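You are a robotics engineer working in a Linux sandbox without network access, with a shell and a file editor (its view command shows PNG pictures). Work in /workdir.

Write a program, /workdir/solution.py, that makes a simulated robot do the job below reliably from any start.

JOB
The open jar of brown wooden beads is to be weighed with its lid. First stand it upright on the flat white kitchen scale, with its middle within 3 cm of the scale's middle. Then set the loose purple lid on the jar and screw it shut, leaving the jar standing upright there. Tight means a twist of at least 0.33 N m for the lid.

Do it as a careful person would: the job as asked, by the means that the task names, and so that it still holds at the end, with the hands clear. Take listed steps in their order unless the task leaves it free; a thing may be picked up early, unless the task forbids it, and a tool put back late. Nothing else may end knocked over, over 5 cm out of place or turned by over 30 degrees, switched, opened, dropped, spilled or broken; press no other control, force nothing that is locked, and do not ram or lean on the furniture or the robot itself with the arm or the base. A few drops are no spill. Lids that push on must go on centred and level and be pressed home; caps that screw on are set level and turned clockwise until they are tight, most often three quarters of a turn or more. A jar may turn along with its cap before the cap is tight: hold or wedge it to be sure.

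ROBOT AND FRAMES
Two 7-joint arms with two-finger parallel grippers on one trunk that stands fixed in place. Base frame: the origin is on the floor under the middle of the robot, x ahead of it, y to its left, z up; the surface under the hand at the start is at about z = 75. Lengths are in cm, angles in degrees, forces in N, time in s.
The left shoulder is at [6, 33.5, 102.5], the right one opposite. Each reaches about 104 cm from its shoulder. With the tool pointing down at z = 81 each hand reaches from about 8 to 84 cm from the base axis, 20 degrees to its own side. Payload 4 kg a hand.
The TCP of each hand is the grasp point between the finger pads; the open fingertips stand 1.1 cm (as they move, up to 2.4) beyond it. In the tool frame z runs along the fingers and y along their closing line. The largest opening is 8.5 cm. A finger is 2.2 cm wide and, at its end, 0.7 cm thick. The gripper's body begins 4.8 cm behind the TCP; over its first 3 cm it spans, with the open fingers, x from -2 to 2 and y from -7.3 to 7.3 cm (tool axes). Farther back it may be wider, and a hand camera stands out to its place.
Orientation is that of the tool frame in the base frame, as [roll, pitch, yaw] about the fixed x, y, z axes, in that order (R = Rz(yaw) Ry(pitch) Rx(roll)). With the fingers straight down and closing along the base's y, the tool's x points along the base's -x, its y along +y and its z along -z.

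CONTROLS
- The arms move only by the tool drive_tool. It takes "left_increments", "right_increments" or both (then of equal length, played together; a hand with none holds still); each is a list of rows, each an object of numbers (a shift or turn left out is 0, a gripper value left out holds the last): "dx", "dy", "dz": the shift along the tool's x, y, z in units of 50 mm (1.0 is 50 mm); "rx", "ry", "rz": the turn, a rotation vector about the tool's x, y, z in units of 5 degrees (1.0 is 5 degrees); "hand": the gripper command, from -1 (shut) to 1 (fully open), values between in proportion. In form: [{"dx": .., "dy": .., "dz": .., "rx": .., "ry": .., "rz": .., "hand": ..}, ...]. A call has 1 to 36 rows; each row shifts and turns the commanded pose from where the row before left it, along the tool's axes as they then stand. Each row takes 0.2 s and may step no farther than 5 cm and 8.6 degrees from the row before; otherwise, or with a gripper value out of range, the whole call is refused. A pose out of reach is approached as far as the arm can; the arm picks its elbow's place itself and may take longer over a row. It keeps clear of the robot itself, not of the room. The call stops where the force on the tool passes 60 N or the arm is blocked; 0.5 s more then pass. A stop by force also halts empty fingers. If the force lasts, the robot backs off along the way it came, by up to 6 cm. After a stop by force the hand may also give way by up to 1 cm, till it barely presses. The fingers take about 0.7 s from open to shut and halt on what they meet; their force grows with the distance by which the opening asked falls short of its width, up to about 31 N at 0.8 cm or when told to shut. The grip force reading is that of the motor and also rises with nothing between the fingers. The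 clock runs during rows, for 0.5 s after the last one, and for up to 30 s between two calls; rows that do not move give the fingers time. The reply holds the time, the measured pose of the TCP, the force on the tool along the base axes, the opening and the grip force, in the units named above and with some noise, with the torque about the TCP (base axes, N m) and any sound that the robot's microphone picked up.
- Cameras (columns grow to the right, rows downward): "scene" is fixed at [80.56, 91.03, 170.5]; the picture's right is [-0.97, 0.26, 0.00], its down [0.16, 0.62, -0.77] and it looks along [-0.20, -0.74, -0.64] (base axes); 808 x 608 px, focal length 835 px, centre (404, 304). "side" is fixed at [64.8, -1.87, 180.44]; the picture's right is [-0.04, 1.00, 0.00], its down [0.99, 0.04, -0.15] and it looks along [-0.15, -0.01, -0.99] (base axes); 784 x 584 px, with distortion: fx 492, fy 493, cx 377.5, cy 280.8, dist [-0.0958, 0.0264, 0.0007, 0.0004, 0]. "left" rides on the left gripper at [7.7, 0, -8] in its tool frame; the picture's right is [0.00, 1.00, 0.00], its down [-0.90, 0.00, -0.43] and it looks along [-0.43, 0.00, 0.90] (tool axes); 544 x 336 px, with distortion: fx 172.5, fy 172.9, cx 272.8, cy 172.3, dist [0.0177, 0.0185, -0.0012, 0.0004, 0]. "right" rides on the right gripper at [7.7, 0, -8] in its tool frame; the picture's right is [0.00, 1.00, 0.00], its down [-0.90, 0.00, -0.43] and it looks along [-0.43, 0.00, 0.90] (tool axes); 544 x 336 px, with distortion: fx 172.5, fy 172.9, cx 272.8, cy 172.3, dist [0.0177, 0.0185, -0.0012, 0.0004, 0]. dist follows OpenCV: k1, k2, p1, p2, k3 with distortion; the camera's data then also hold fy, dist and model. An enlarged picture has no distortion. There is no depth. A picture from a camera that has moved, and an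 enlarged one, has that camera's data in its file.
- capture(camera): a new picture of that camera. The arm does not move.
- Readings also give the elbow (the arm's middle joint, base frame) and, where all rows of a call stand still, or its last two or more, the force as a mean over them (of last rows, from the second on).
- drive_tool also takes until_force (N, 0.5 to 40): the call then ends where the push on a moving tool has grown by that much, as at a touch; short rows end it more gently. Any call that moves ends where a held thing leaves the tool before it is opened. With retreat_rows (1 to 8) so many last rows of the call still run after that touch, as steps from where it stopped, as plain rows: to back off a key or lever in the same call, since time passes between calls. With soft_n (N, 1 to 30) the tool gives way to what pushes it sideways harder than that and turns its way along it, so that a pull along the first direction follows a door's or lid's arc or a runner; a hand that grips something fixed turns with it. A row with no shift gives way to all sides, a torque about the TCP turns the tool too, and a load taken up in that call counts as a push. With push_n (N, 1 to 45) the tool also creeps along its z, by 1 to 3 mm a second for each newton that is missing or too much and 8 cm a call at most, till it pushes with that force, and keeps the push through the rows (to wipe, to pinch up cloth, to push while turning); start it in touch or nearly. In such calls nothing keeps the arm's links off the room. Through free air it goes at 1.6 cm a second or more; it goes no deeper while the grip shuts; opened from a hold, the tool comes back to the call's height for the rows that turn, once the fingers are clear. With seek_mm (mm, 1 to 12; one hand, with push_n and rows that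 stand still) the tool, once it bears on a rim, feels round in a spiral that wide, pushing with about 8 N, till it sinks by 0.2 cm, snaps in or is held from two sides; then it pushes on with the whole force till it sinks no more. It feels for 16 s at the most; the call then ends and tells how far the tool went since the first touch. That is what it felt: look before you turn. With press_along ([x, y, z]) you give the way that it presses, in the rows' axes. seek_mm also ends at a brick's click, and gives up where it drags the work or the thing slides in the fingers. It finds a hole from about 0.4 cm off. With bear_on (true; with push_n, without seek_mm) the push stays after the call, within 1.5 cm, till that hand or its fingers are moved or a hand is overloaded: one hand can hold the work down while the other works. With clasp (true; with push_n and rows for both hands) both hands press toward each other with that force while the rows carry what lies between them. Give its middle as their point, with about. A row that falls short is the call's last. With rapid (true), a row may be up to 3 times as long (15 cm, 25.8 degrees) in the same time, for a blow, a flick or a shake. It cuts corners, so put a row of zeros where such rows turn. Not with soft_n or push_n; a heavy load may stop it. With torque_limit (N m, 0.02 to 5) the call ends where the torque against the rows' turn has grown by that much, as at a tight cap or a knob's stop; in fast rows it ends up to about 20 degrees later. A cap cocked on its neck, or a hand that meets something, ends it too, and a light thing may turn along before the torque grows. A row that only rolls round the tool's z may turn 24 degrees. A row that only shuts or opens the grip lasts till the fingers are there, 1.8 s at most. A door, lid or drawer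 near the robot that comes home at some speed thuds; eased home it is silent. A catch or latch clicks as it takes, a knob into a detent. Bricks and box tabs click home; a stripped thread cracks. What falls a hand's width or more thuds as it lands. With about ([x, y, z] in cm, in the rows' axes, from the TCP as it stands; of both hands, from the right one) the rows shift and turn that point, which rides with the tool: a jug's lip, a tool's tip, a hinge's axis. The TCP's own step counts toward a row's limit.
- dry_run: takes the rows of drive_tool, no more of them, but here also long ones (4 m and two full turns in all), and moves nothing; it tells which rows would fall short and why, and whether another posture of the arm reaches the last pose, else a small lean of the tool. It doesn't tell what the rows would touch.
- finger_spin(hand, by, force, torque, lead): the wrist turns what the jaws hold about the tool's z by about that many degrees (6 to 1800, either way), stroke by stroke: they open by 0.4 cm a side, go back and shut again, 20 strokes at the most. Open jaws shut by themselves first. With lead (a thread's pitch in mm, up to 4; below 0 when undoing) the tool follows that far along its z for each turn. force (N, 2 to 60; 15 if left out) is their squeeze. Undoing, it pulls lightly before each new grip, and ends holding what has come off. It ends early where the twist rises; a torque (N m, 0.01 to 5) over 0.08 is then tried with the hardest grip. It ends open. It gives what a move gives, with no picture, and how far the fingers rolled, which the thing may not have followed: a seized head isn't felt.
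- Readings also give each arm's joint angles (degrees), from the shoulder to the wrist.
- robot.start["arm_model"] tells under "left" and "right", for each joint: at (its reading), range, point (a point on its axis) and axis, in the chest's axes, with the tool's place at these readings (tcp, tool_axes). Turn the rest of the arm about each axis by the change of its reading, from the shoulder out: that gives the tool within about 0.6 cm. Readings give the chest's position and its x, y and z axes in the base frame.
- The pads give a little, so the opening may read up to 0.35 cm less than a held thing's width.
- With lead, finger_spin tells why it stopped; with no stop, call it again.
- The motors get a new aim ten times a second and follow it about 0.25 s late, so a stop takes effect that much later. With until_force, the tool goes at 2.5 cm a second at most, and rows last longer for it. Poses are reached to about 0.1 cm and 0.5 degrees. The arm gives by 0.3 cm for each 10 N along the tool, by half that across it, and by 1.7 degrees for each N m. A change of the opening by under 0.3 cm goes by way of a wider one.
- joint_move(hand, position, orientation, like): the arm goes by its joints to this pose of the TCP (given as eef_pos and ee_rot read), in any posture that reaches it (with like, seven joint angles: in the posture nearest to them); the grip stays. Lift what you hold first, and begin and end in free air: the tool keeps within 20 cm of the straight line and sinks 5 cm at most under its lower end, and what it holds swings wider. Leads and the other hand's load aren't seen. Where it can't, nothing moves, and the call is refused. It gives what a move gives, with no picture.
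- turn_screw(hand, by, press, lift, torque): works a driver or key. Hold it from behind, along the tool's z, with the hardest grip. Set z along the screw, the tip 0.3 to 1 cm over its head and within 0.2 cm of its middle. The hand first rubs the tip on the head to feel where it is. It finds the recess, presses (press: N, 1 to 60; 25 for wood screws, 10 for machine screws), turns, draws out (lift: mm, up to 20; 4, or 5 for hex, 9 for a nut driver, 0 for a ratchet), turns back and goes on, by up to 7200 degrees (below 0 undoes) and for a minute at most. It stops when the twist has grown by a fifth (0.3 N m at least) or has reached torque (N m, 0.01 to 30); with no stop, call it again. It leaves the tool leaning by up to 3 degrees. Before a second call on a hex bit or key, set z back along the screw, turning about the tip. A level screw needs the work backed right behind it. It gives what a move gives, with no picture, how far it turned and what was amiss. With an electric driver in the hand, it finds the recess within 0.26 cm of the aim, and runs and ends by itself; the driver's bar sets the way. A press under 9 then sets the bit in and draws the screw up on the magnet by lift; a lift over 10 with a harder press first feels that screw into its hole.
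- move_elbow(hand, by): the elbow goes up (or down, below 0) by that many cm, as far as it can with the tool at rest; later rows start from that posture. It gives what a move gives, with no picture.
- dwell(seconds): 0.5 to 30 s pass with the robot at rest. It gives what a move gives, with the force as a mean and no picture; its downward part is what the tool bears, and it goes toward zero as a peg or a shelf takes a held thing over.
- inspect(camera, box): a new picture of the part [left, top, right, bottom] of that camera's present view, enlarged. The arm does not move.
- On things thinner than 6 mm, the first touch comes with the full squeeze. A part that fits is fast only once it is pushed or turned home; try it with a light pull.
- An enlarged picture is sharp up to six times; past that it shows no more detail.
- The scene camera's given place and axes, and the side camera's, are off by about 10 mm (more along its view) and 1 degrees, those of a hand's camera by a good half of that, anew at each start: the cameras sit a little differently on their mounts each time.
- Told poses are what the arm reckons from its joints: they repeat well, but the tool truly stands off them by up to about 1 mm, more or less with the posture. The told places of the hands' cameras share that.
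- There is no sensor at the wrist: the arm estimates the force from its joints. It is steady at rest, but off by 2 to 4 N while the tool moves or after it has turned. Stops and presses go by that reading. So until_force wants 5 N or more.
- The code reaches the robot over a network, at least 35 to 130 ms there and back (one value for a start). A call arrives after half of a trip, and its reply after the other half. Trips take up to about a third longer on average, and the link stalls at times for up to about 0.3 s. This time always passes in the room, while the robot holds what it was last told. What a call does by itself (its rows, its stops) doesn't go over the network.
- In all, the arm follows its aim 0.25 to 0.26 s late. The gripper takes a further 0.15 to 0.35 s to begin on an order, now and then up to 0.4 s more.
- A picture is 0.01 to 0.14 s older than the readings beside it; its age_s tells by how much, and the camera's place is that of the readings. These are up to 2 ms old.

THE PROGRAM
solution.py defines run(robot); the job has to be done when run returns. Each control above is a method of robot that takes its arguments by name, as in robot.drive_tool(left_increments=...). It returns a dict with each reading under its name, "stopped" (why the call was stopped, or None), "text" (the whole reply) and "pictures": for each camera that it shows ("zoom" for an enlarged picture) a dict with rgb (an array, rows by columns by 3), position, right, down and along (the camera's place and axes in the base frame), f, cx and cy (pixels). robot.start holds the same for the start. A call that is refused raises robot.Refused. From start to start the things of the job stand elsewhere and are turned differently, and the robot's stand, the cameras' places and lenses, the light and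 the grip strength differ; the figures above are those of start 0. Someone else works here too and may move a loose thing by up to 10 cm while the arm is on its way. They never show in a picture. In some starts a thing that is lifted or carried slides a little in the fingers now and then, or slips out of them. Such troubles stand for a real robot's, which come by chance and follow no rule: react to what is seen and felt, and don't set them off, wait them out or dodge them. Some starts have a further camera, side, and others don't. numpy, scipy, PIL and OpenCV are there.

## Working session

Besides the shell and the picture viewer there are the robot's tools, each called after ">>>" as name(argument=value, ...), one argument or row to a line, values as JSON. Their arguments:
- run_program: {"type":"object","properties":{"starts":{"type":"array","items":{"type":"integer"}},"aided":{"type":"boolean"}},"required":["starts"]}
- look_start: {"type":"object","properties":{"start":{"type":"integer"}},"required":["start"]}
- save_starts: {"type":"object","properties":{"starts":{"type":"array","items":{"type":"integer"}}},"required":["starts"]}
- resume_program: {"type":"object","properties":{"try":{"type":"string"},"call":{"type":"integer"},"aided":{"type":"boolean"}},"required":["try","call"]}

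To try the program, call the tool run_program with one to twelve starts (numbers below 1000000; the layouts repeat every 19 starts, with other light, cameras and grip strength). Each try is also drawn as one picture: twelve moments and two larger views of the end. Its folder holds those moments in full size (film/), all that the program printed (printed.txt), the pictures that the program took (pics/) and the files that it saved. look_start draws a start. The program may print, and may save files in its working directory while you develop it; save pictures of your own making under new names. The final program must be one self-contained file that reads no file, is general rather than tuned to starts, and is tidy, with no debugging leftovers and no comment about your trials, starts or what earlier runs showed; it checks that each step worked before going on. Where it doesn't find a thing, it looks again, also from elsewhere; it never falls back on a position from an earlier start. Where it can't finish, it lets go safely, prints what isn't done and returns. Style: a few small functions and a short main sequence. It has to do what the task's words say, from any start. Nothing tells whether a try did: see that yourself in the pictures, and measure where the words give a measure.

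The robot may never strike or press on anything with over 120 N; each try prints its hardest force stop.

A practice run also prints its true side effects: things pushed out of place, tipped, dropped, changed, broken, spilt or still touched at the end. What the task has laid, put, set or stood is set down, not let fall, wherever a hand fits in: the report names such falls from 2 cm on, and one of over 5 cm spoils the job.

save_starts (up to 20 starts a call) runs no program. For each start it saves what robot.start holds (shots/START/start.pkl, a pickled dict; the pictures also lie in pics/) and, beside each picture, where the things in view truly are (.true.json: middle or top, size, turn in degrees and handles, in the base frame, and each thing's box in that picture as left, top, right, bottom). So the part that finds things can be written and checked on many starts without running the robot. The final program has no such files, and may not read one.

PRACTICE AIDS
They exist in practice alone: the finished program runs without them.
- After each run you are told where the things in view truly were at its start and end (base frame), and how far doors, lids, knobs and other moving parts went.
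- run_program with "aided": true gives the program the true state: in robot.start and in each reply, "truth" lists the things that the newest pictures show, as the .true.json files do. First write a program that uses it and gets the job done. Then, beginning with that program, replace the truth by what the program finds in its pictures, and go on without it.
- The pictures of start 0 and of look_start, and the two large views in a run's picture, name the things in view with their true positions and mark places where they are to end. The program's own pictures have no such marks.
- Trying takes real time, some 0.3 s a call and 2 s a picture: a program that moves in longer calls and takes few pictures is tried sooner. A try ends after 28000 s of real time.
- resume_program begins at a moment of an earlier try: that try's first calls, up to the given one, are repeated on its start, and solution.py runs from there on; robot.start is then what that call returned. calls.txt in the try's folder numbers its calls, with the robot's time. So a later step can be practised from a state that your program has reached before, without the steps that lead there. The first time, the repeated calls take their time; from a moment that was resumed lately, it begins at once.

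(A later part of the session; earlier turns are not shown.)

View /workdir/pics/m_scene0.png

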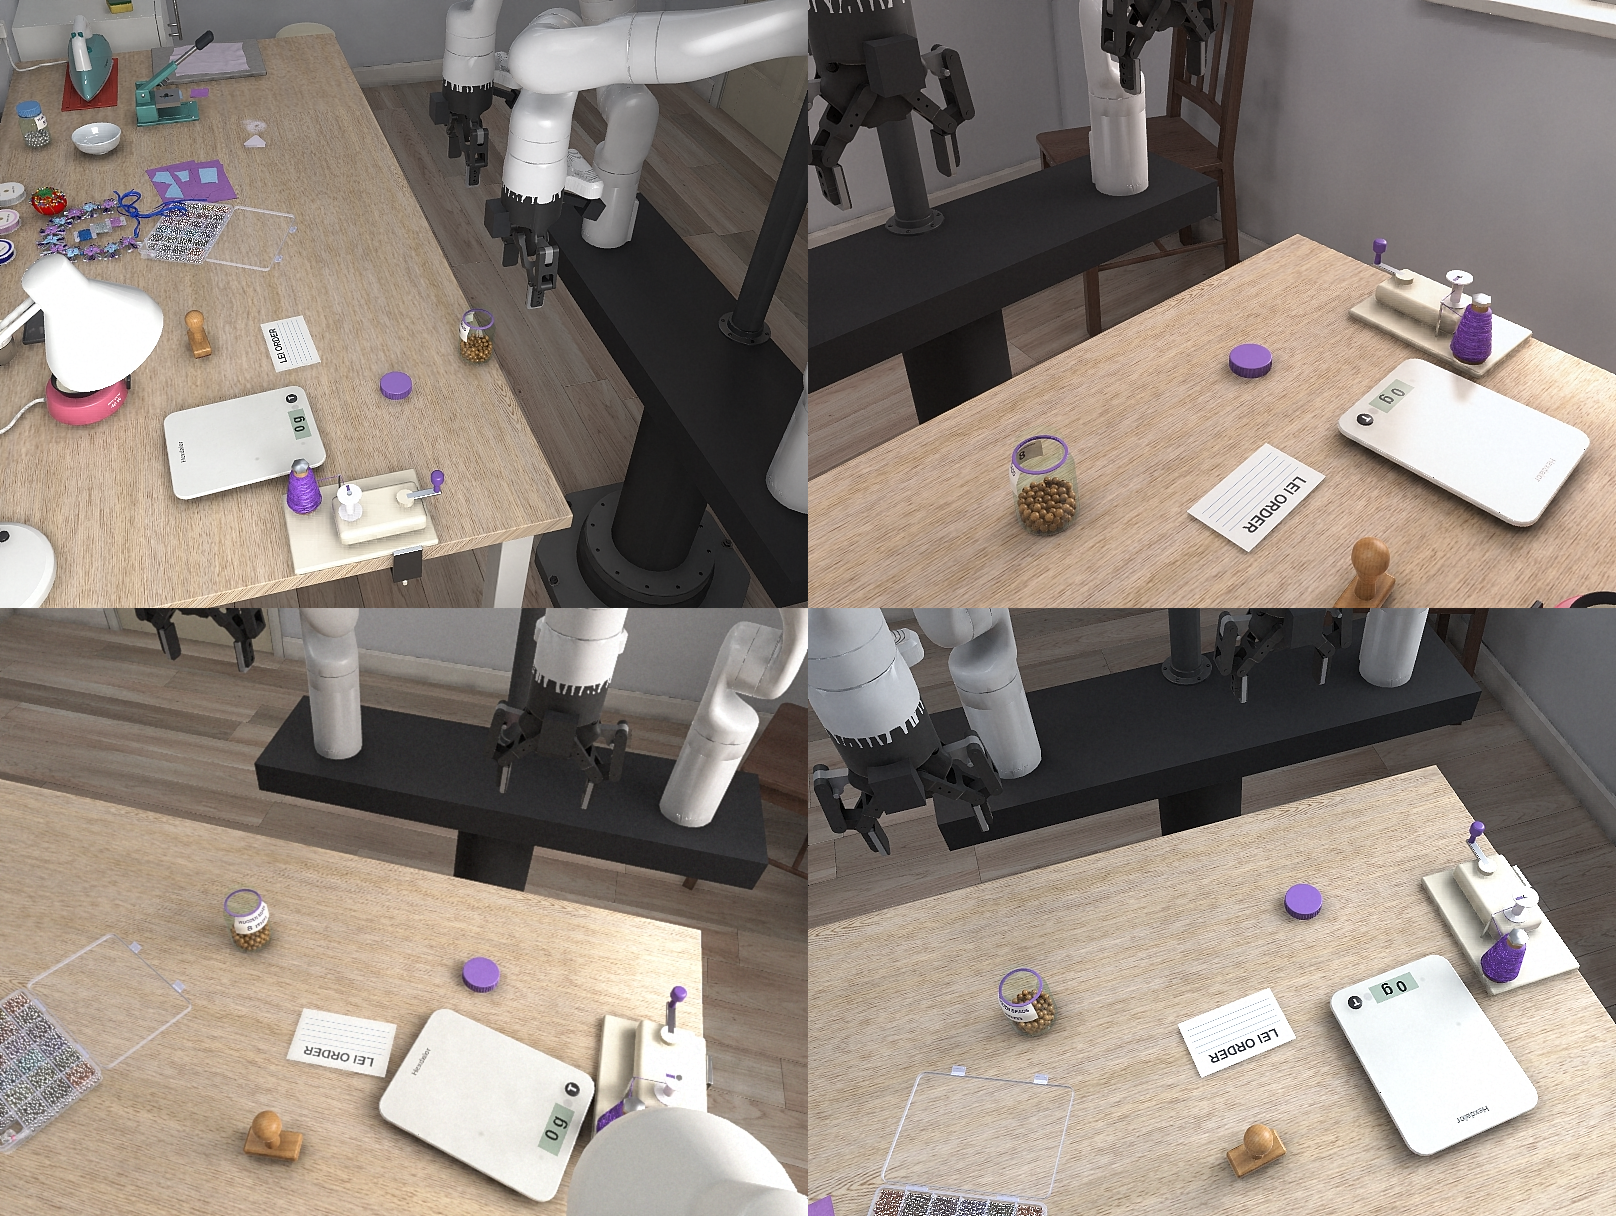

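View /workdir/pics/m_scene4.png

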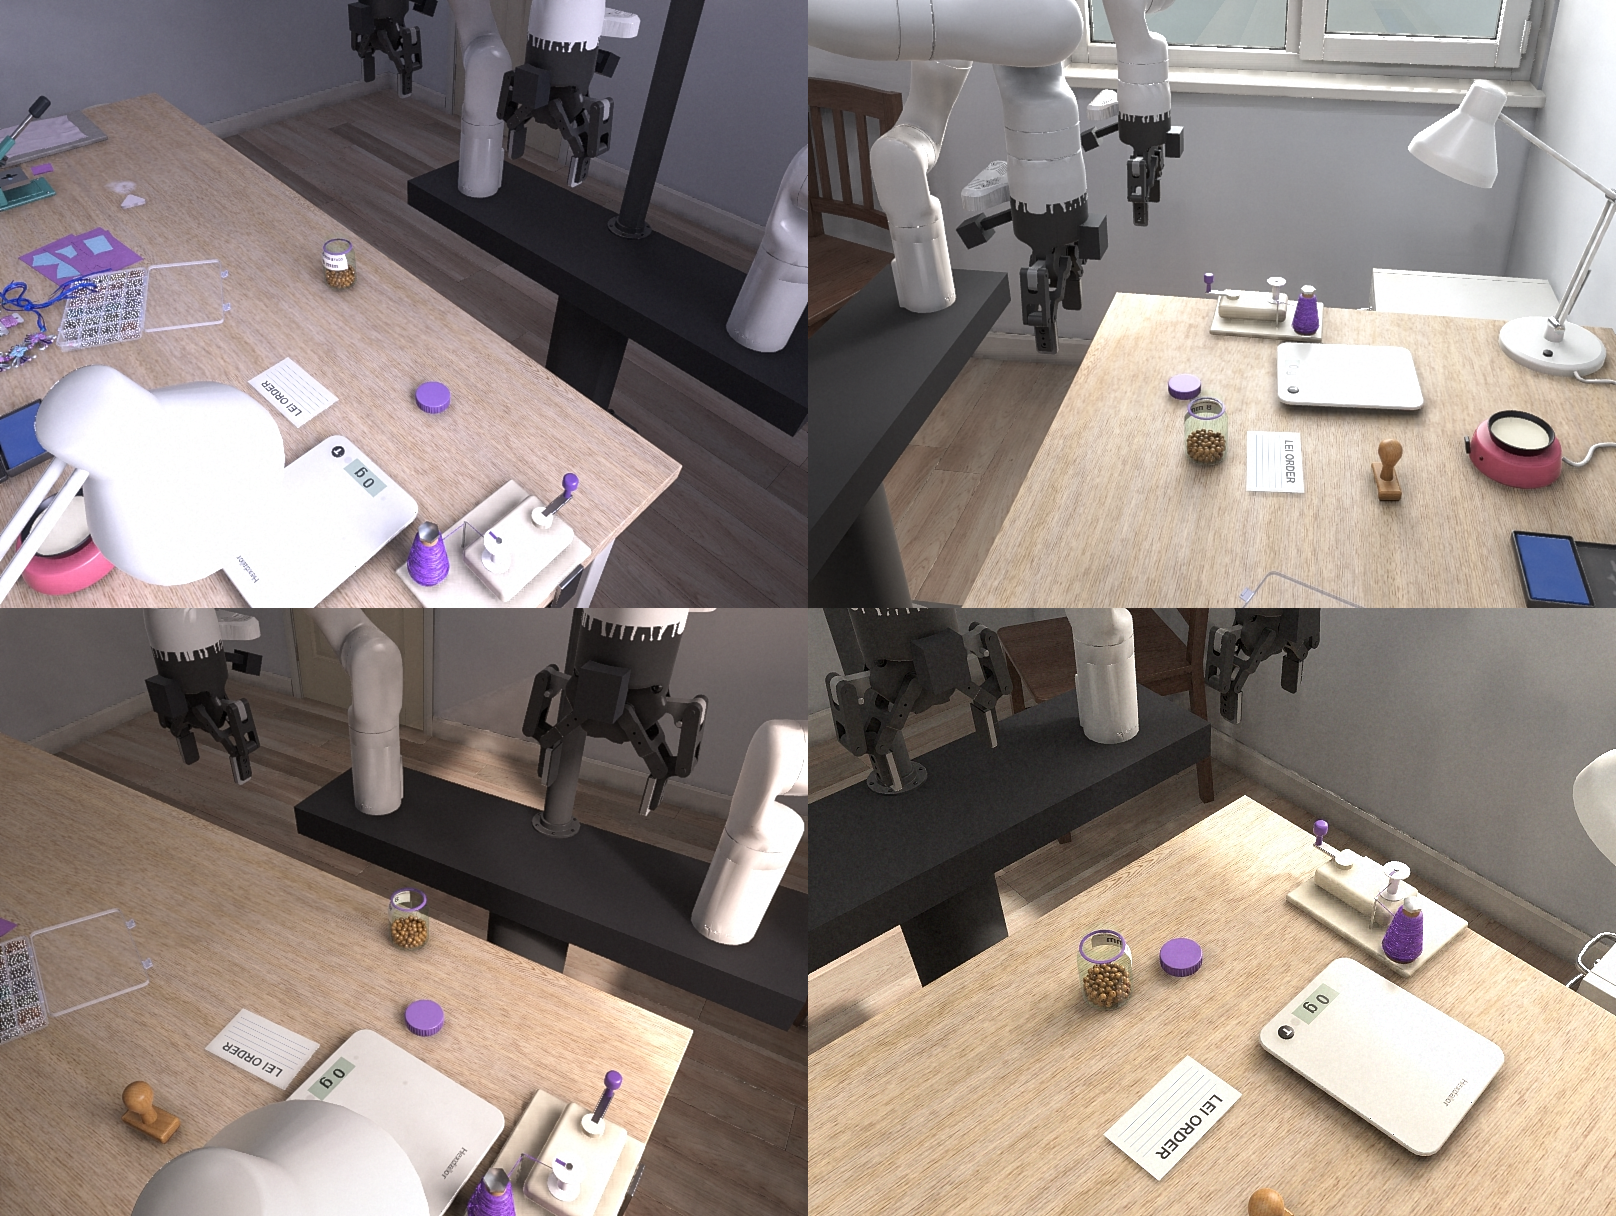

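```bash
cd /workdir; python3 -c "
from PIL import Image
W=Image.new('RGB',(544*3,336*4))
for j,i in enumerate([1,2,4,6,11,15]):
    for k,c in enumerate(['right','left']):
        im=Image.open(f'shots/{i}/pics/000_{c}.png'); W.paste(im,((j%3)*544,((j//3)*2+k)*336))
W.save('pics/m_hand.png')
W=Image.new('RGB',(784*2,584*2))
for j,i in enumerate([2,6,11,15]):
    im=Image.open(f'shots/{i}/pics/000_side.png'); W.paste(im,((j%2)*784,(j//2)*584))
W.save('pics/m_side.png')
"
for i in 1 2 3 4 5 6 7; do cat shots/$i/pics/000_left.json; echo; cat shots/$i/pics/000_side.json; echo; done
```

```text
{"position": [37.4, 8.72, 115.84], "right": [0.0009, 1.0, -0.0013], "down": [0.9031, -0.0002, 0.4296], "along": [0.4296, -0.0016, -0.9031], "f": 172.5, "cx": 272.8, "cy": 172.3, "fy": 172.9, "dist": [0.0177, 0.0185, -0.0012, 0.0004, 0], "model": "radial", "age_s": 0.036}
{"position": [79.48, 17.06, 172.16], "right": [-0.537, 0.8436, 0.0], "down": [0.8002, 0.5094, -0.3167], "along": [-0.2671, -0.17, -0.9485], "f": 491.6, "cx": 377.5, "cy": 280.8, "fy": 492.6, "dist": [-0.0958, 0.0264, 0.0007, 0.0004, 0], "model": "radial", "age_s": 0.035}
{"position": [37.64, 7.89, 110.97], "right": [-0.0034, 1.0, -0.0009], "down": [0.9026, 0.0035, 0.4305], "along": [0.4305, 0.0007, -0.9026], "f": 172.5, "cx": 272.8, "cy": 172.3, "fy": 172.9, "dist": [0.0177, 0.0185, -0.0012, 0.0004, 0], "model": "radial", "age_s": 0.113}
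{"position": [81.14, -24.08, 203.08], "right": [0.5091, 0.8607, 0.0], "down": [0.8177, -0.4837, -0.3122], "along": [-0.2687, 0.1589, -0.95], "f": 732.1, "cx": 377.5, "cy": 280.8, "fy": 733.6, "dist": [-0.0958, 0.0264, 0.0007, 0.0004, 0], "model": "radial", "age_s": 0.116}
{"position": [29.89, -1.35, 113.41], "right": [-0.0005, 1.0, -0.0001], "down": [0.9028, 0.0004, 0.4302], "along": [0.4302, 0.0001, -0.9028], "f": 172.5, "cx": 272.8, "cy": 172.3, "fy": 172.9, "dist": [0.0177, 0.0185, -0.0012, 0.0004, 0], "model": "radial", "age_s": 0.034}
{"position": [44.78, -13.0, 176.3], "right": [-0.1301, -0.9915, 0.0], "down": [-0.9877, 0.1296, -0.0873], "along": [0.0865, -0.0114, -0.9962], "f": 732.1, "cx": 377.5, "cy": 280.8, "fy": 733.6, "dist": [-0.0958, 0.0264, 0.0007, 0.0004, 0], "model": "radial", "age_s": 0.046}
{"position": [36.2, 13.43, 118.31], "right": [0.0042, 1.0, 0.0001], "down": [0.9034, -0.0038, 0.4287], "along": [0.4287, -0.0016, -0.9034], "f": 172.5, "cx": 272.8, "cy": 172.3, "fy": 172.9, "dist": [0.0177, 0.0185, -0.0012, 0.0004, 0], "model": "radial", "age_s": 0.036}
{"position": [83.42, -5.19, 176.62], "right": [0.1268, 0.9919, 0.0], "down": [0.9505, -0.1215, -0.2859], "along": [-0.2836, 0.0362, -0.9583], "f": 550.5, "cx": 377.5, "cy": 280.8, "fy": 551.6, "dist": [-0.0958, 0.0264, 0.0007, 0.0004, 0], "model": "radial", "age_s": 0.036}
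{"position": [43.54, 17.97, 110.07], "right": [0.0022, 1.0, -0.0006], "down": [0.9029, -0.0017, 0.43], "along": [0.43, -0.0015, -0.9029], "f": 172.5, "cx": 272.8, "cy": 172.3, "fy": 172.9, "dist": [0.0177, 0.0185, -0.0012, 0.0004, 0], "model": "radial", "age_s": 0.039}
{"position": [95.73, 2.38, 168.12], "right": [-0.0774, 0.997, 0.0], "down": [0.9219, 0.0716, -0.3808], "along": [-0.3797, -0.0295, -0.9247], "f": 557.0, "cx": 377.5, "cy": 280.8, "fy": 558.2, "dist": [-0.0958, 0.0264, 0.0007, 0.0004, 0], "model": "radial", "age_s": 0.039}
{"position": [33.95, 19.51, 119.82], "right": [-0.0009, 1.0, -0.0021], "down": [0.9023, 0.0016, 0.4311], "along": [0.4311, -0.0014, -0.9023], "f": 172.5, "cx": 272.8, "cy": 172.3, "fy": 172.9, "dist": [0.0177, 0.0185, -0.0012, 0.0004, 0], "model": "radial", "age_s": 0.039}
{"position": [34.17, 2.71, 173.47], "right": [-0.0002, -0.9999, 0.0118], "down": [-0.9991, -0.0003, -0.0417], "along": [0.0417, -0.0118, -0.9991], "f": 551.5, "cx": 377.5, "cy": 280.8, "fy": 552.6, "dist": [-0.0958, 0.0264, 0.0007, 0.0004, 0], "model": "radial", "age_s": 0.039}
{"position": [42.97, 19.54, 111.89], "right": [0.0005, 1.0, -0.0007], "down": [0.9015, -0.0001, 0.4329], "along": [0.4329, -0.0009, -0.9015], "f": 172.5, "cx": 272.8, "cy": 172.3, "fy": 172.9, "dist": [0.0177, 0.0185, -0.0012, 0.0004, 0], "model": "radial", "age_s": 0.024}
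{"position": [80.48, 21.94, 169.49], "right": [-0.6408, 0.7677, 0.0], "down": [0.7082, 0.5912, -0.3859], "along": [-0.2963, -0.2473, -0.9225], "f": 561.9, "cx": 377.5, "cy": 280.8, "fy": 563.0, "dist": [-0.0958, 0.0264, 0.0007, 0.0004, 0], "model": "radial", "age_s": 0.078}
```

View /workdir/pics/m_hand.png

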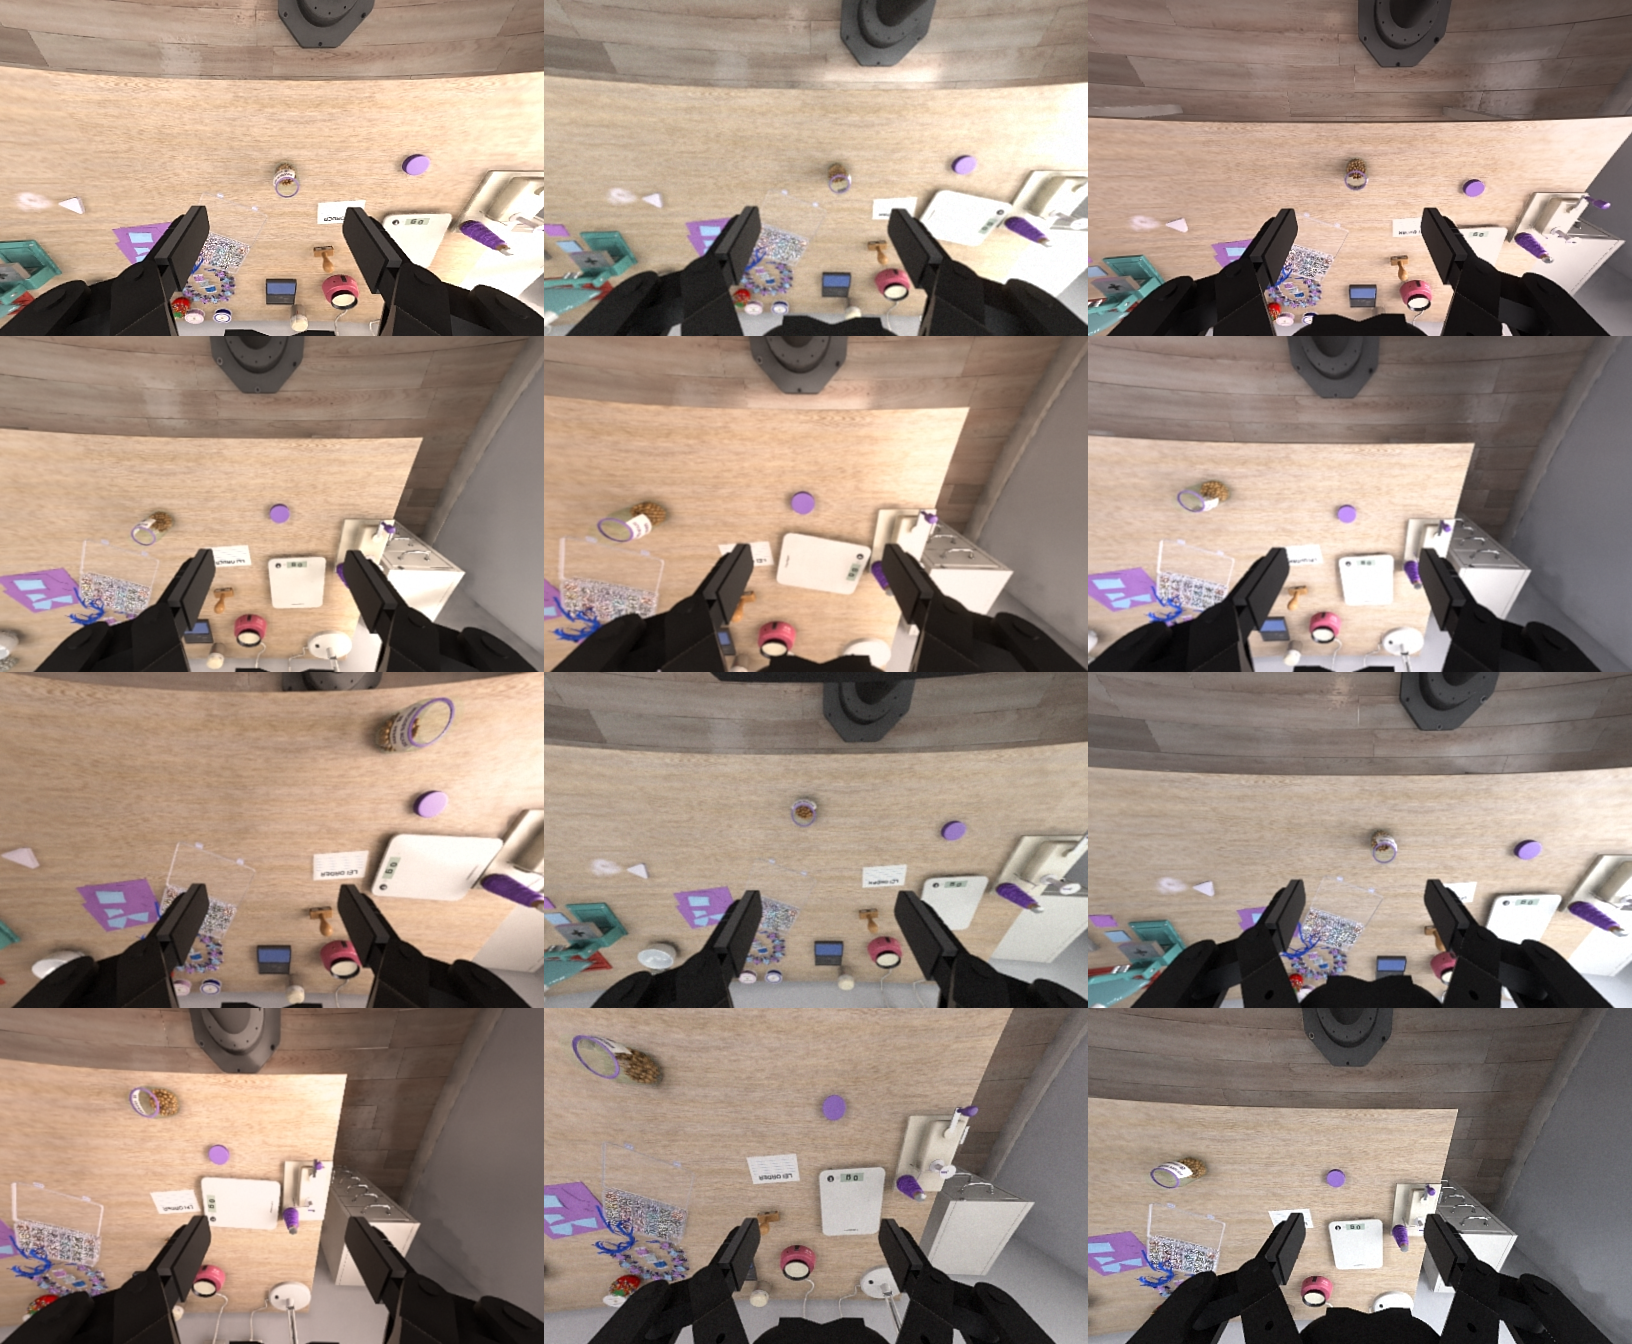

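View /workdir/pics/m_side.png

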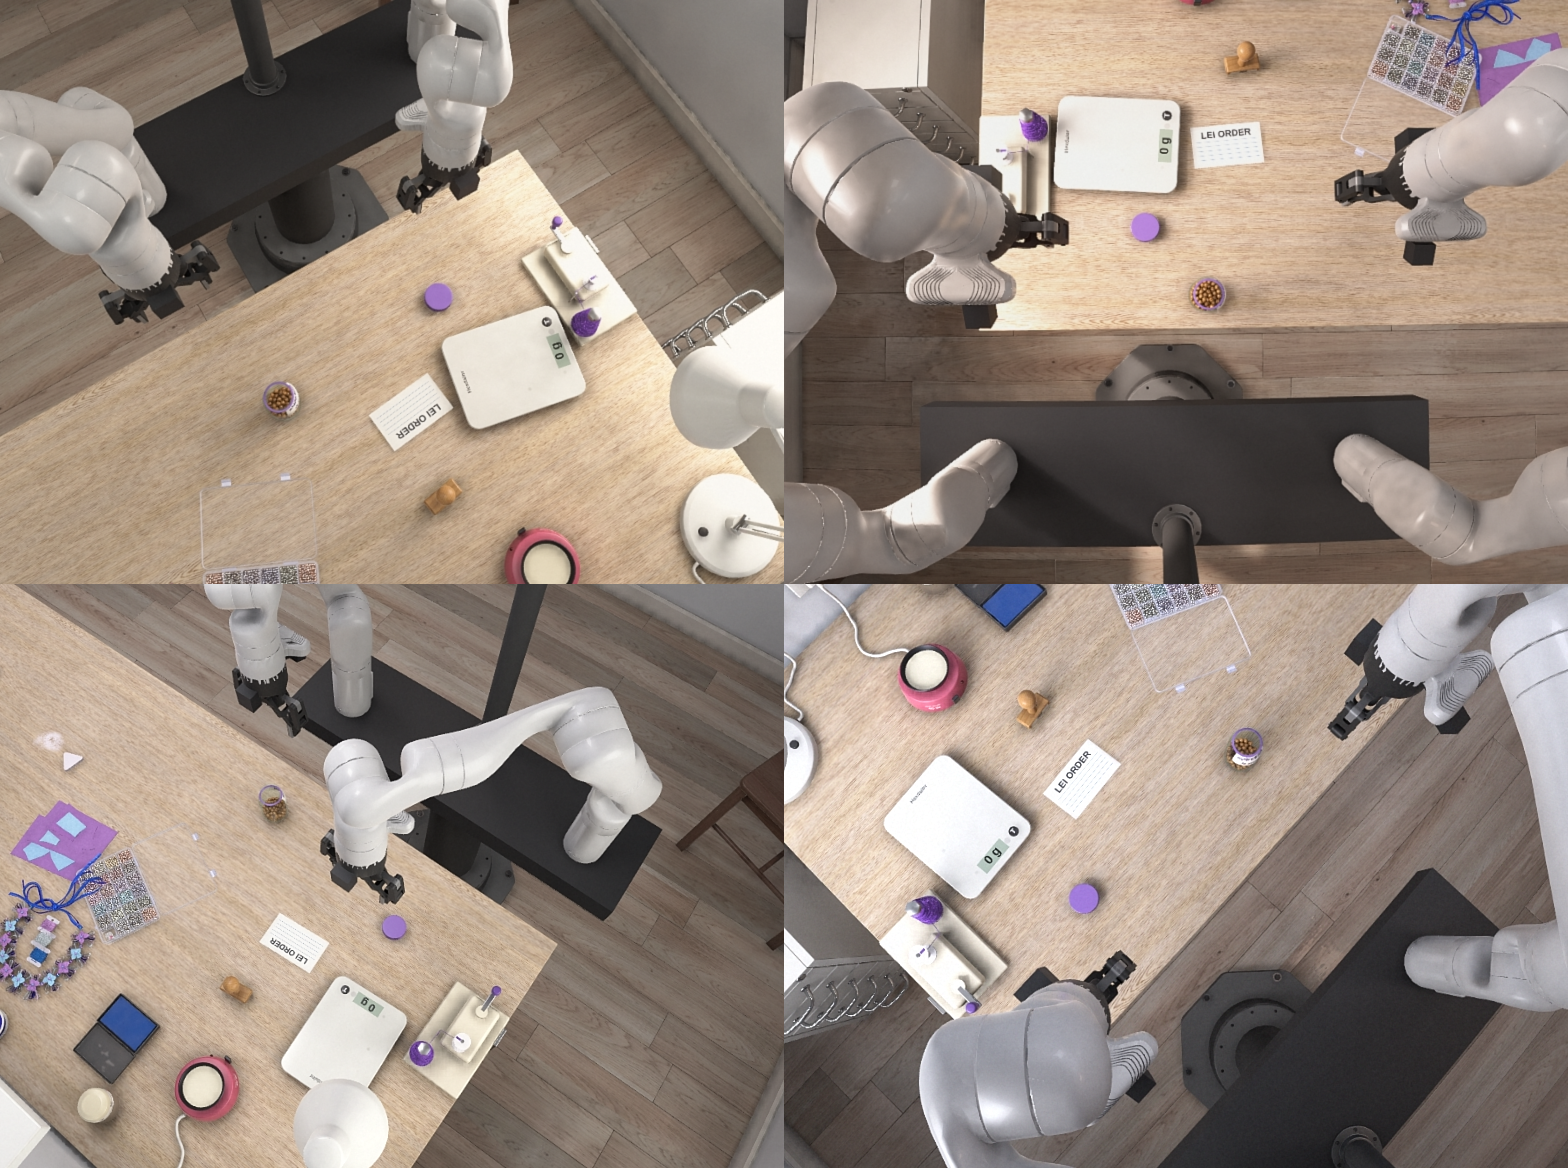

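```bash
cd /workdir; mkdir -p dev; cat > dev/geo.py <<'E'
import pickle, numpy as np, cv2
def project(p, P):
    P=np.asarray(P,float); d=P-p['position']
    z=d@p['along']; x=d@p['right']/z; y=d@p['down']/z
    if 'dist' in p:
        k1,k2,p1,p2,k3=p['dist']; r=x*x+y*y; g=1+k1*r+k2*r*r+k3*r**3
        x,y=x*g+2*p1*x*y+p2*(r+2*x*x), y*g+p1*(r+2*y*y)+2*p2*x*y
    return np.stack([p['cx']+p['f']*x,p['cy']+p.get('fy',p['f'])*y],-1)
def rect(p,o,a,b,ra,rb,s=25,gamma=0.6,step=2):
    A=np.arange(ra[0],ra[1],1/s); B=np.arange(rb[1],rb[0],-1/s)
    P=np.array(o)+A[None,:,None]*np.array(a)+B[:,None,None]*np.array(b)
    uv=project(p,P).astype(np.float32)
    im=cv2.remap(p['rgb'],uv[...,0],uv[...,1],cv2.INTER_CUBIC)
    im=(255*(im/255.)**gamma).astype(np.uint8).copy()
    for v in range(int(np.ceil(ra[0])),int(ra[1])):
        if v%step==0:
            x=int((v-ra[0])*s); cv2.line(im,(x,0),(x,im.shape[0]),(255,0,0) if v==0 else (0,200,0),1); cv2.putText(im,str(v),(x+2,12),0,.4,(255,255,0),1)
    for v in range(int(np.ceil(rb[0])),int(rb[1])):
        if v%step==0:
            y=int((rb[1]-v)*s); cv2.line(im,(0,y),(im.shape[1],y),(255,0,0) if v==0 else (0,200,0),1); cv2.putText(im,str(v),(2,y-2),0,.4,(255,255,0),1)
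    return im
def load(i): return pickle.load(open(f'/workdir/shots/{i}/start.pkl','rb'))
E
cat > dev/t1.py <<'E'
import sys; sys.path.insert(0,'dev')
from geo import *
from PIL import Image
ims=[]
s=load(5); ims.append(rect(s['pictures']['scene'],s['right_eef_pos'],[-1,0,0],[0,0,1],(-11,15),(-4,30)))
s=load(6); ims.append(rect(s['pictures']['scene'],s['right_eef_pos'],[0,1,0],[0,0,1],(-11,15),(-4,30)))
Image.fromarray(np.hstack(ims)).save('pics/hand_rect.png')
E
python3 dev/t1.py
```

```text
(no output)
```

View /workdir/pics/hand_rect.png

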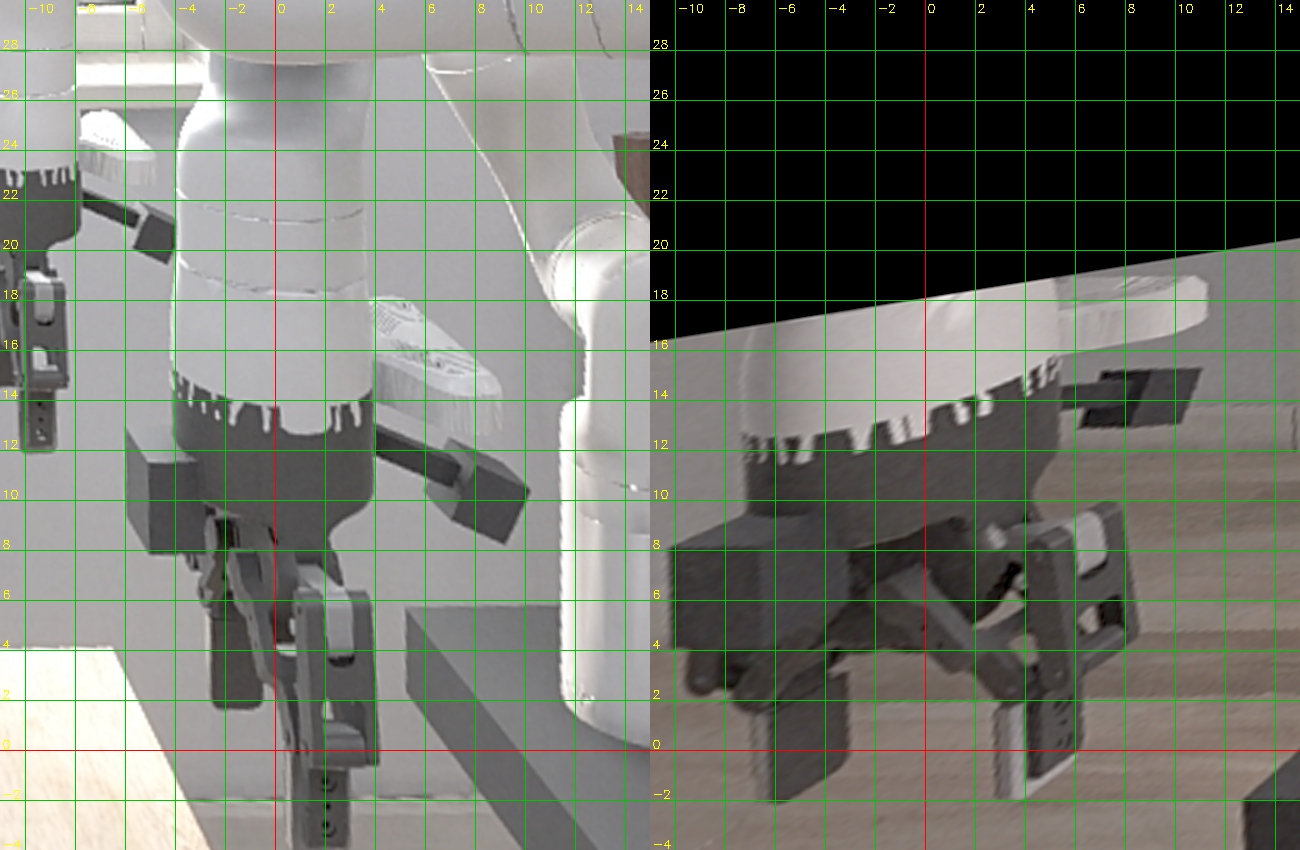

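```bash
cd /workdir; cat > dev/t2.py <<'E'
import sys; sys.path.insert(0,'dev')
from geo import *
def ray(p,u,v):
    K=np.array([[p['f'],0,p['cx']],[0,p.get('fy',p['f']),p['cy']],[0,0,1]])
    x,y=cv2.undistortPoints(np.array([[[u,v]]],float),K,np.array(p.get('dist',[0]*5),float))[0,0]
    d=p['along']+x*p['right']+y*p['down']; return p['position'],d/np.linalg.norm(d)
def tri(L):
    A=0;b=0
    for o,d in L:
        M=np.eye(3)-np.outer(d,d); A=A+M; b=b+M@o
    X=np.linalg.solve(A,b); return X.round(1),[round(np.linalg.norm(np.cross(X-o,d)),1) for o,d in L]
a=load(4)['pictures']['scene']; b=load(5)['pictures']['scene']
print('shade mouth',tri([ray(a,184,484),ray(b,644,166)]),'r',100/a['f']*np.linalg.norm(a['position']-tri([ray(a,184,484),ray(b,644,166)])[0]))
print('shade top',tri([ray(a,92,412),ray(b,678,92)]))
print('cone top',tri([ray(a,428,530),ray(b,500,288)]))
c=load(1)['pictures']['scene']
print('stamp top',tri([ray(c,1370-808,550),ray(b,580,448)]))
print('beam front corner',tri([ray(a,408,180),ray(load(10)['pictures']['scene'],0,0)]))
s=load(2)['pictures']['scene']; t=load(6)['pictures']['scene']
print('beam',tri([ray(a,408,180),ray(s,256,762-608),ray(t,296,803-608)]))
E
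python3 dev/t2.py
```

```text
shade mouth (array([ 96.8,  28.2, 107.7]), [np.float64(0.8), np.float64(0.8)]) r 7.432504637209912
shade top (array([100.1,  29.5, 118.7]), [np.float64(1.1), np.float64(1.1)])
cone top (array([76.4, 31.3, 83.7]), [np.float64(0.5), np.float64(0.5)])
stamp top (array([88.3, -8.5, 81.6]), [np.float64(0.3), np.float64(0.3)])
beam front corner (array([ 90.6,  45.2, 135.5]), [np.float64(0.2), np.float64(0.2)])
beam (array([  7.2, -53.1,  68.2]), [np.float64(1.9), np.float64(2.4), np.float64(0.9)])
```

```bash
cd /workdir; cat > dev/base.py <<'E'
import numpy as np, cv2, pickle
from scipy.spatial.transform import Rotation as Rot

UP = np.array([0.0, 0.0, 1.0])

def heading(deg):
    return np.array([np.cos(np.radians(deg)), np.sin(np.radians(deg)), 0.0])

def hand_axes(azimuth, lean):
    """Tool axes with the fingers toward azimuth, lean degrees off straight down, camera uppermost."""
    z = heading(azimuth) * np.sin(np.radians(lean)) - UP * np.cos(np.radians(lean))
    y = heading(azimuth - 90)
    return np.column_stack([np.cross(y, z), y, z])

def pose(r, h):
    return np.array(r[h + '_eef_pos'], float), Rot.from_euler('xyz', r[h + '_ee_rot'], degrees=True).as_matrix()

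def rows_to(p0, R0, p1, R1, step=4.0, turn=8.0):
    rv = Rot.from_matrix(R0.T @ R1).as_rotvec()
    n = max(1, int(np.ceil(max(np.linalg.norm(p1 - p0) / step, np.degrees(np.linalg.norm(rv)) / turn))))
    rows = []
    for i in range(n):
        R = R0 @ Rot.from_rotvec(rv * i / n).as_matrix()
        d = R.T @ (p1 - p0) / n / 5
        r = np.degrees(rv) / n / 5
        rows.append(dict(zip(('dx', 'dy', 'dz', 'rx', 'ry', 'rz'), map(float, [*d, *r]))))
    return rows

def euler(R):
    return [float(a) for a in Rot.from_matrix(R).as_euler('xyz', degrees=True)]
E
cat dev/base.py > solution.py; cat >> solution.py <<'E'

def show(tag, r):
    print('==', tag, 'stopped:', r['stopped'], list(r.get('pictures', {})))
    print(r['text'])

def run(robot):
    r = robot.start
    p, R = pose(r, 'left')
    r = robot.joint_move(hand='left', position=[45, 35, 105], orientation=euler(hand_axes(-20, 35)))
    show('jm left', r)
    p, R = pose(r, 'right')
    R1 = hand_axes(65, 90)
    d = robot.dry_run(right_increments=rows_to(p, R, np.array([62., -2, 110]), R1))
    print(d)
    r = robot.joint_move(hand='right', position=[62, -2, 110], orientation=euler(R1))
    show('jm right', r)
    r = robot.drive_tool(right_increments=[{'hand': 6 / 8.5 * 2 - 1}])
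    show('grip', r)
    z = robot.inspect(camera='side', box=[230, 230, 470, 410])
    print({k: v for k, v in z['pictures']['zoom'].items() if k != 'rgb'}, z['pictures']['zoom']['rgb'].shape, z.keys())
    pickle.dump((r, z), open('top.pkl', 'wb'))
    r = robot.drive_tool(right_increments=[{'rz': 3}] * 6)
    show('roll', r)
    z = robot.inspect(camera='side', box=[230, 230, 470, 410])
    pickle.dump((r, z), open('side.pkl', 'wb'))
    z = robot.inspect(camera='left', box=[180, 60, 360, 240])
    print({k: v for k, v in z['pictures']['zoom'].items() if k != 'rgb'}, z['pictures']['zoom']['rgb'].shape)
    z = robot.capture(camera='left')
    print(z['text'])
    z = robot.inspect(camera='left', box=[0, 0, 544, 336])
    print({k: v for k, v in z['pictures']['zoom'].items() if k != 'rgb'}, z['pictures']['zoom']['rgb'].shape)
    z = robot.inspect(camera='left', box=[250, 100, 300, 130])
    print({k: v for k, v in z['pictures']['zoom'].items() if k != 'rgb'}, z['pictures']['zoom']['rgb'].shape)
    z = robot.inspect(camera='side', box=[335, 222, 400, 280])
    z = robot.inspect(camera='scene', box=[440, 290, 515, 380])
E
```

```text
(no output)
```

>>> run_program(
  starts=[0],
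  aided=true,
)

```text
start 0: the program ran to its end; ended at 15 s after 13 calls; force stops 0; side effects: none; picture: runs/002_start0/film.png
truly, at the start (base frame, cm): bead jar middle [42.9, -4.8, 79.6], turned 62.0 degrees; kitchen scale middle [83.0, 6.0, 75.9], turned -86.0 degrees; winder crank middle [60.3, 24.5, 80.2], turned to 0.0 degrees (shut 0.0, open 360.0); lid middle [58.0, 0.0, 75.7], turned -90.0 degrees; winder spool middle [70.4, 24.5, 80.7], turned to 0.0 degrees (shut 0.0, open 360.0); index card middle [73.0, -15.0, 75.1], turned -85.0 degrees; kitchen scale tare button middle [74.8, -0.1, 76.9], slid to -0.0 (shut 0.0, open 0.2)
truly, at the end (base frame, cm): bead jar middle [42.9, -4.8, 79.6], turned 62.0 degrees; kitchen scale middle [83.0, 6.0, 75.9], turned -86.0 degrees; winder crank middle [60.3, 24.5, 80.2], turned to 0.0 degrees (shut 0.0, open 360.0); lid middle [58.0, 0.0, 75.7], turned -90.0 degrees; kitchen scale tare button middle [74.8, -0.1, 76.9], slid to -0.0 (shut 0.0, open 0.2); winder spool middle [70.4, 24.5, 80.7], turned to 0.0 degrees (shut 0.0, open 360.0); index card middle [73.0, -15.0, 75.1], turned -85.0 degrees; rubber stamp middle [88.0, -18.0, 78.9], turned -82.0 degrees
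truly, parts that move: winder crank turns from 0 (shut) to 360 (open) degrees: 0 at the start, 0 to 0 on the way, 0 at the end; winder spool turns from 0 (shut) to 360 (open) degrees: 0 at the start, 0 to 0 on the way, 0 at the end; kitchen scale tare button slides from 0 (shut) to 2 (open) mm: -0 at the start, -0 to -0 on the way, -0 at the end
36.2, -5.9, -14.5, 121.9, -36.6, 42.2, 64.4]
left_elbow: [2.1, 30.79, 144.3]
right_eef_pos: [61.99, -1.94, 110.02]
right_ee_rot: [139.6, -89.8, 105.3]
right_contact_force: [1.6, 0.3, -5.2]
right_mean force: [1.7, 0.39, -5.19]
right_ft_torque: [1.06, -0.16, 0.0]
right_gripper_width: 6.04
right_grasp_force: 0.1
right_joint angles: [2.4, 37.0, -2.3, 108.8, -114.1, 72.9, 150.0]
right_elbow: [31.29, -32.51, 136.11]
right joints allow a turn about the tool's z of: [360.0, -30.0]
chest position: [-0.0, 0.0, 102.49]
chest axes: [[1.0, 0.0, 0.0], [0.0, 1.0, 0.0], [0.0, 0.0, 1.0]]
{'position': array([ 64.8 ,  -1.87, 180.44]), 'right': array([-0.0389,  0.9992,  0.    ]), 'down': array([ 0.988 ,  0.0384, -0.1498]), 'along': array([-0.1497, -0.0058, -0.9887]), 'f': 1580.5, 'cx': 482.5, 'cy': 164.4, 'age_s': 0.03} (585, 784, 3) dict_keys(['stopped', 'text', '3.21 times; it has an f, cx and cy of its own', 'truth', 'pictures'])
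== roll stopped: None []
clock: 15.1
left_eef_pos: [45.04, 34.98, 105.04]
left_ee_rot: [-179.9, -34.8, -20.1]
left_contact_force: [-0.7, -0.4, 6.5]
left_ft_torque: [0.36, 0.76, 0.35]
left_gripper_width: 8.53
left_grasp_force: 0.1
left_joint angles: [-36.2, -5.8, -14.5, 121.9, -36.7, 42.2, 64.5]
left_elbow: [2.1, 30.79, 144.3]
right_eef_pos: [61.99, -2.05, 110.01]
right_ee_rot: [-89.9, 0.1, -25.0]
right_contact_force: [-1.0, 2.3, -5.4]
right_ft_torque: [1.03, -0.26, -0.6]
right_gripper_width: 6.04
right_grasp_force: 0.1
right_joint angles: [-33.3, 56.4, -62.5, 107.5, -104.7, 33.2, 77.7]
right_elbow: [34.49, -52.79, 126.32]
right joints allow a turn about the tool's z of: [340.0, -110.0]
chest position: [-0.0, 0.0, 102.49]
chest axes: [[1.0, 0.0, 0.0], [0.0, 1.0, 0.0], [0.0, 0.0, 1.0]]
{'position': array([ 46.63,  34.43, 115.9 ]), 'right': array([-3.427e-01, -9.395e-01, -2.000e-04]), 'down': array([-0.9271,  0.3383, -0.1619]), 'along': array([ 0.1521, -0.0553, -0.9868]), 'f': 322.2, 'cx': 277.1, 'cy': 206.6, 'age_s': 0.045} (333, 544, 3)
taken
{'position': array([ 46.63,  34.43, 115.9 ]), 'right': array([-3.427e-01, -9.395e-01, -3.000e-04]), 'down': array([-0.9271,  0.3383, -0.1619]), 'along': array([ 0.1521, -0.0552, -0.9868]), 'f': 176.5, 'cx': 272.7, 'cy': 169.7, 'age_s': 0.035} (333, 544, 3)
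{'position': array([ 46.62,  34.43, 115.9 ]), 'right': array([-3.427e-01, -9.395e-01, -4.000e-04]), 'down': array([-0.9271,  0.3383, -0.1619]), 'along': array([ 0.1522, -0.0551, -0.9868]), 'f': 1879.8, 'cx': 248.1, 'cy': 786.9, 'age_s': 0.052} (333, 544, 3)
```

```bash
cd /workdir; ls runs runs/002_start0 runs/002_start0/pics; cat runs/002_start0/calls.txt; head -c 4500 runs/002_start0/printed.txt
```

```text
runs:
002_start0

runs/002_start0:
calls.txt
film
film.png
pics
printed.txt
side.pkl
solution.py
top.pkl

runs/002_start0/pics:
000_left.json
000_left.png
000_right.json
000_right.png
000_scene.json
000_scene.png
000_side.json
000_side.png
006_zoom.json
006_zoom.png
008_zoom.json
008_zoom.png
009_zoom.json
009_zoom.png
010_left.json
010_left.png
011_zoom.json
011_zoom.png
012_zoom.json
012_zoom.png
013_zoom.json
013_zoom.png
014_zoom.json
014_zoom.png
1 4.5 s joint_move
2 4.6 s dry_run
3 11.7 s joint_move
4 13.0 s drive_tool
5 13.1 s inspect
6 15.1 s drive_tool
7 15.1 s inspect
8 15.2 s inspect
9 15.2 s capture
10 15.2 s inspect
11 15.3 s inspect
12 15.3 s inspect
13 15.4 s inspect
== jm left stopped: None []
clock: 4.5
left_eef_pos: [45.02, 35.02, 105.06]
left_ee_rot: [-179.9, -34.9, -20.0]
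left_contact_force: [0.9, -1.4, 6.6]
left_ft_torque: [0.6, 0.97, 0.47]
left_gripper_width: 8.53
left_grasp_force: 0.0
left_joint angles: [-36.3, -5.9, -14.5, 121.9, -36.7, 42.2, 64.4]
left_elbow: [2.1, 30.79, 144.3]
right_eef_pos: [43.21, -15.7, 105.39]
right_ee_rot: [180.0, 0.0, 180.0]
right_contact_force: [0.0, -0.8, 0.5]
right_ft_torque: [0.1, 0.18, -0.18]
right_gripper_width: 8.53
right_grasp_force: 0.0
right_joint angles: [-6.4, 19.2, -43.3, 87.4, 13.3, 78.6, 142.1]
right_elbow: [19.29, -35.19, 142.41]
chest position: [-0.0, 0.0, 102.49]
chest axes: [[1.0, 0.0, 0.0], [0.0, 1.0, 0.0], [0.0, 0.0, 1.0]]
{'stopped': None, 'text': 'every row is in reach', 'every row is in reach': '', 'truth': [{'name': 'bead jar', 'centre': [42.9, -4.8, 79.6], 'size': [6.0, 6.0, 9.3], 'yaw': 62.0, 'tilt': 0, 'foot_top_z': [75.0, 84.3]}, {'name': 'kitchen scale', 'centre': [83.0, 6.0, 75.9], 'size': [17.0, 22.0, 1.8], 'yaw': -86.0, 'tilt': 0, 'foot_top_z': [75.0, 76.8]}, {'name': 'winder crank', 'centre': [60.3, 24.5, 80.2], 'handles': [[58.4, 24.5, 82.3]], 'moves': 'turns', 'axis': [0.0, 0.0, 1.0], 'pivot': [62.8, 24.5, 79.0], 'now': 0.0, 'shut_open': [0.0, 360.0]}, {'name': 'lid', 'centre': [58.0, 0.0, 75.7], 'size': [5.1, 5.1, 1.5], 'yaw': -90.0, 'tilt': 0, 'foot_top_z': [75.0, 76.5]}, {'name': 'winder spool', 'centre': [70.4, 24.5, 80.7], 'moves': 'turns', 'axis': [0.0, 0.0, 1.0], 'pivot': [70.4, 24.5, 79.0], 'now': 0.0, 'shut_open': [0.0, 360.0]}, {'name': 'index card', 'centre': [73.0, -15.0, 75.1], 'size': [12.7, 7.6, 0.2], 'yaw': -85.0, 'tilt': 0, 'foot_top_z': [75.0, 75.2]}], 'pictures': {}}
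== jm right stopped: None []
clock: 11.7
left_eef_pos: [45.03, 34.99, 105.05]
left_ee_rot: [-179.9, -34.8, -20.1]
left_contact_force: [-0.7, -0.7, 8.5]
left_ft_torque: [0.41, 1.0, 0.34]
left_gripper_width: 8.53
left_grasp_force: 0.1
left_joint angles: [-36.2, -5.9, -14.5, 121.9, -36.6, 42.2, 64.4]
left_elbow: [2.1, 30.79, 144.3]
right_eef_pos: [61.98, -1.94, 110.03]
right_ee_rot: [138.0, -89.8, 107.0]
right_contact_force: [1.7, 0.5, -5.4]
right_ft_torque: [1.06, -0.17, -0.01]
right_gripper_width: 8.53
right_grasp_force: 0.2
right_joint angles: [2.4, 37.0, -2.2, 108.8, -114.1, 72.9, 150.0]
right_elbow: [31.29, -32.51, 136.11]
chest position: [-0.0, 0.0, 102.49]
chest axes: [[1.0, 0.0, 0.0], [0.0, 1.0, 0.0], [0.0, 0.0, 1.0]]
== grip stopped: None []
clock: 13.0
left_eef_pos: [45.04, 34.99, 105.05]
left_ee_rot: [-179.9, -34.8, -20.1]
left_contact_force: [-1.0, -0.9, 8.7]
left_mean force: [-0.85, -0.98, 8.51]
left_ft_torque: [0.45, 0.99, 0.37]
left_gripper_width: 8.53
left_grasp_force: 0.1
left_joint angles: [-36.2, -5.9, -14.5, 121.9, -36.6, 42.2, 64.4]
left_elbow: [2.1, 30.79, 144.3]
right_eef_pos: [61.99, -1.94, 110.02]
right_ee_rot: [139.6, -89.8, 105.3]
right_contact_force: [1.6, 0.3, -5.2]
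right_mean force: [1.7, 0.39, -5.19]
right_ft_torque: [1.06, -0.16, 0.0]
right_gripper_width: 6.04
right_grasp_force: 0.1
right_joint angles: [2.4, 37.0, -2.3, 108.8, -114.1, 72.9, 150.0]
right_elbow: [31.29, -32.51, 136.11]
right joints allow a turn about the tool's z of: [360.0, -30.0]
chest position: [-0.0, 0.0, 102.49]
chest axes: [[1.0, 0.0, 0.0], [0.0, 1.0, 0.0], [0.0, 0.0, 1.0]]
{'position': array([ 64.8 ,  -1.87, 180.44]), 'right': array([-0.0389,  0.9992,  0.    ]), 'down': array([ 0.988 ,  0.0384, -0.1498]), 'along': array([-0.1497, -0.0058, -0.9887]), 'f': 1580.5, 'cx': 482.5, 'cy': 164.4, 'age_s': 0.03} (585, 784, 3) dict_keys(['stopped', 'text', '3.21 times; it has an f, cx and cy of its own', 'truth', 'pictures'])
== roll stopped: None []
clock: 15.1
left_eef_pos: [45.04, 34.98, 105.04]
left_ee_rot: [-179.9, -34.8, -20.1]
left_contact_force: [-0.7, -0.4, 6.5]
left_ft_torque: [0.36, 0.76, 0.35]
left_gripper_width: 8.53
left_grasp_force: 0.1
left_joint angles: [-36.2, -5.8, -14.5, 121.9, -36.7, 42.2, 64.5]
left_elbow: [2.1, 30.79, 144.3]
right_eef_pos: [61.99, -2.05, 110.01]
right_ee_rot: [-89.9, 0.1, -25.0]
right_contact_force: [-1.0, 2.3, -5.4]
right_ft_torque: [1.03, -0.26, -0.6]
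right_gripper_width: 6.04
right_grasp_force: 0.1
right_joint angles: [-33.3, 56.4, -62.5, 107.5, -104.7, 33.2, 77.7]
right_elbow: [34.49, -52.79, 12
```

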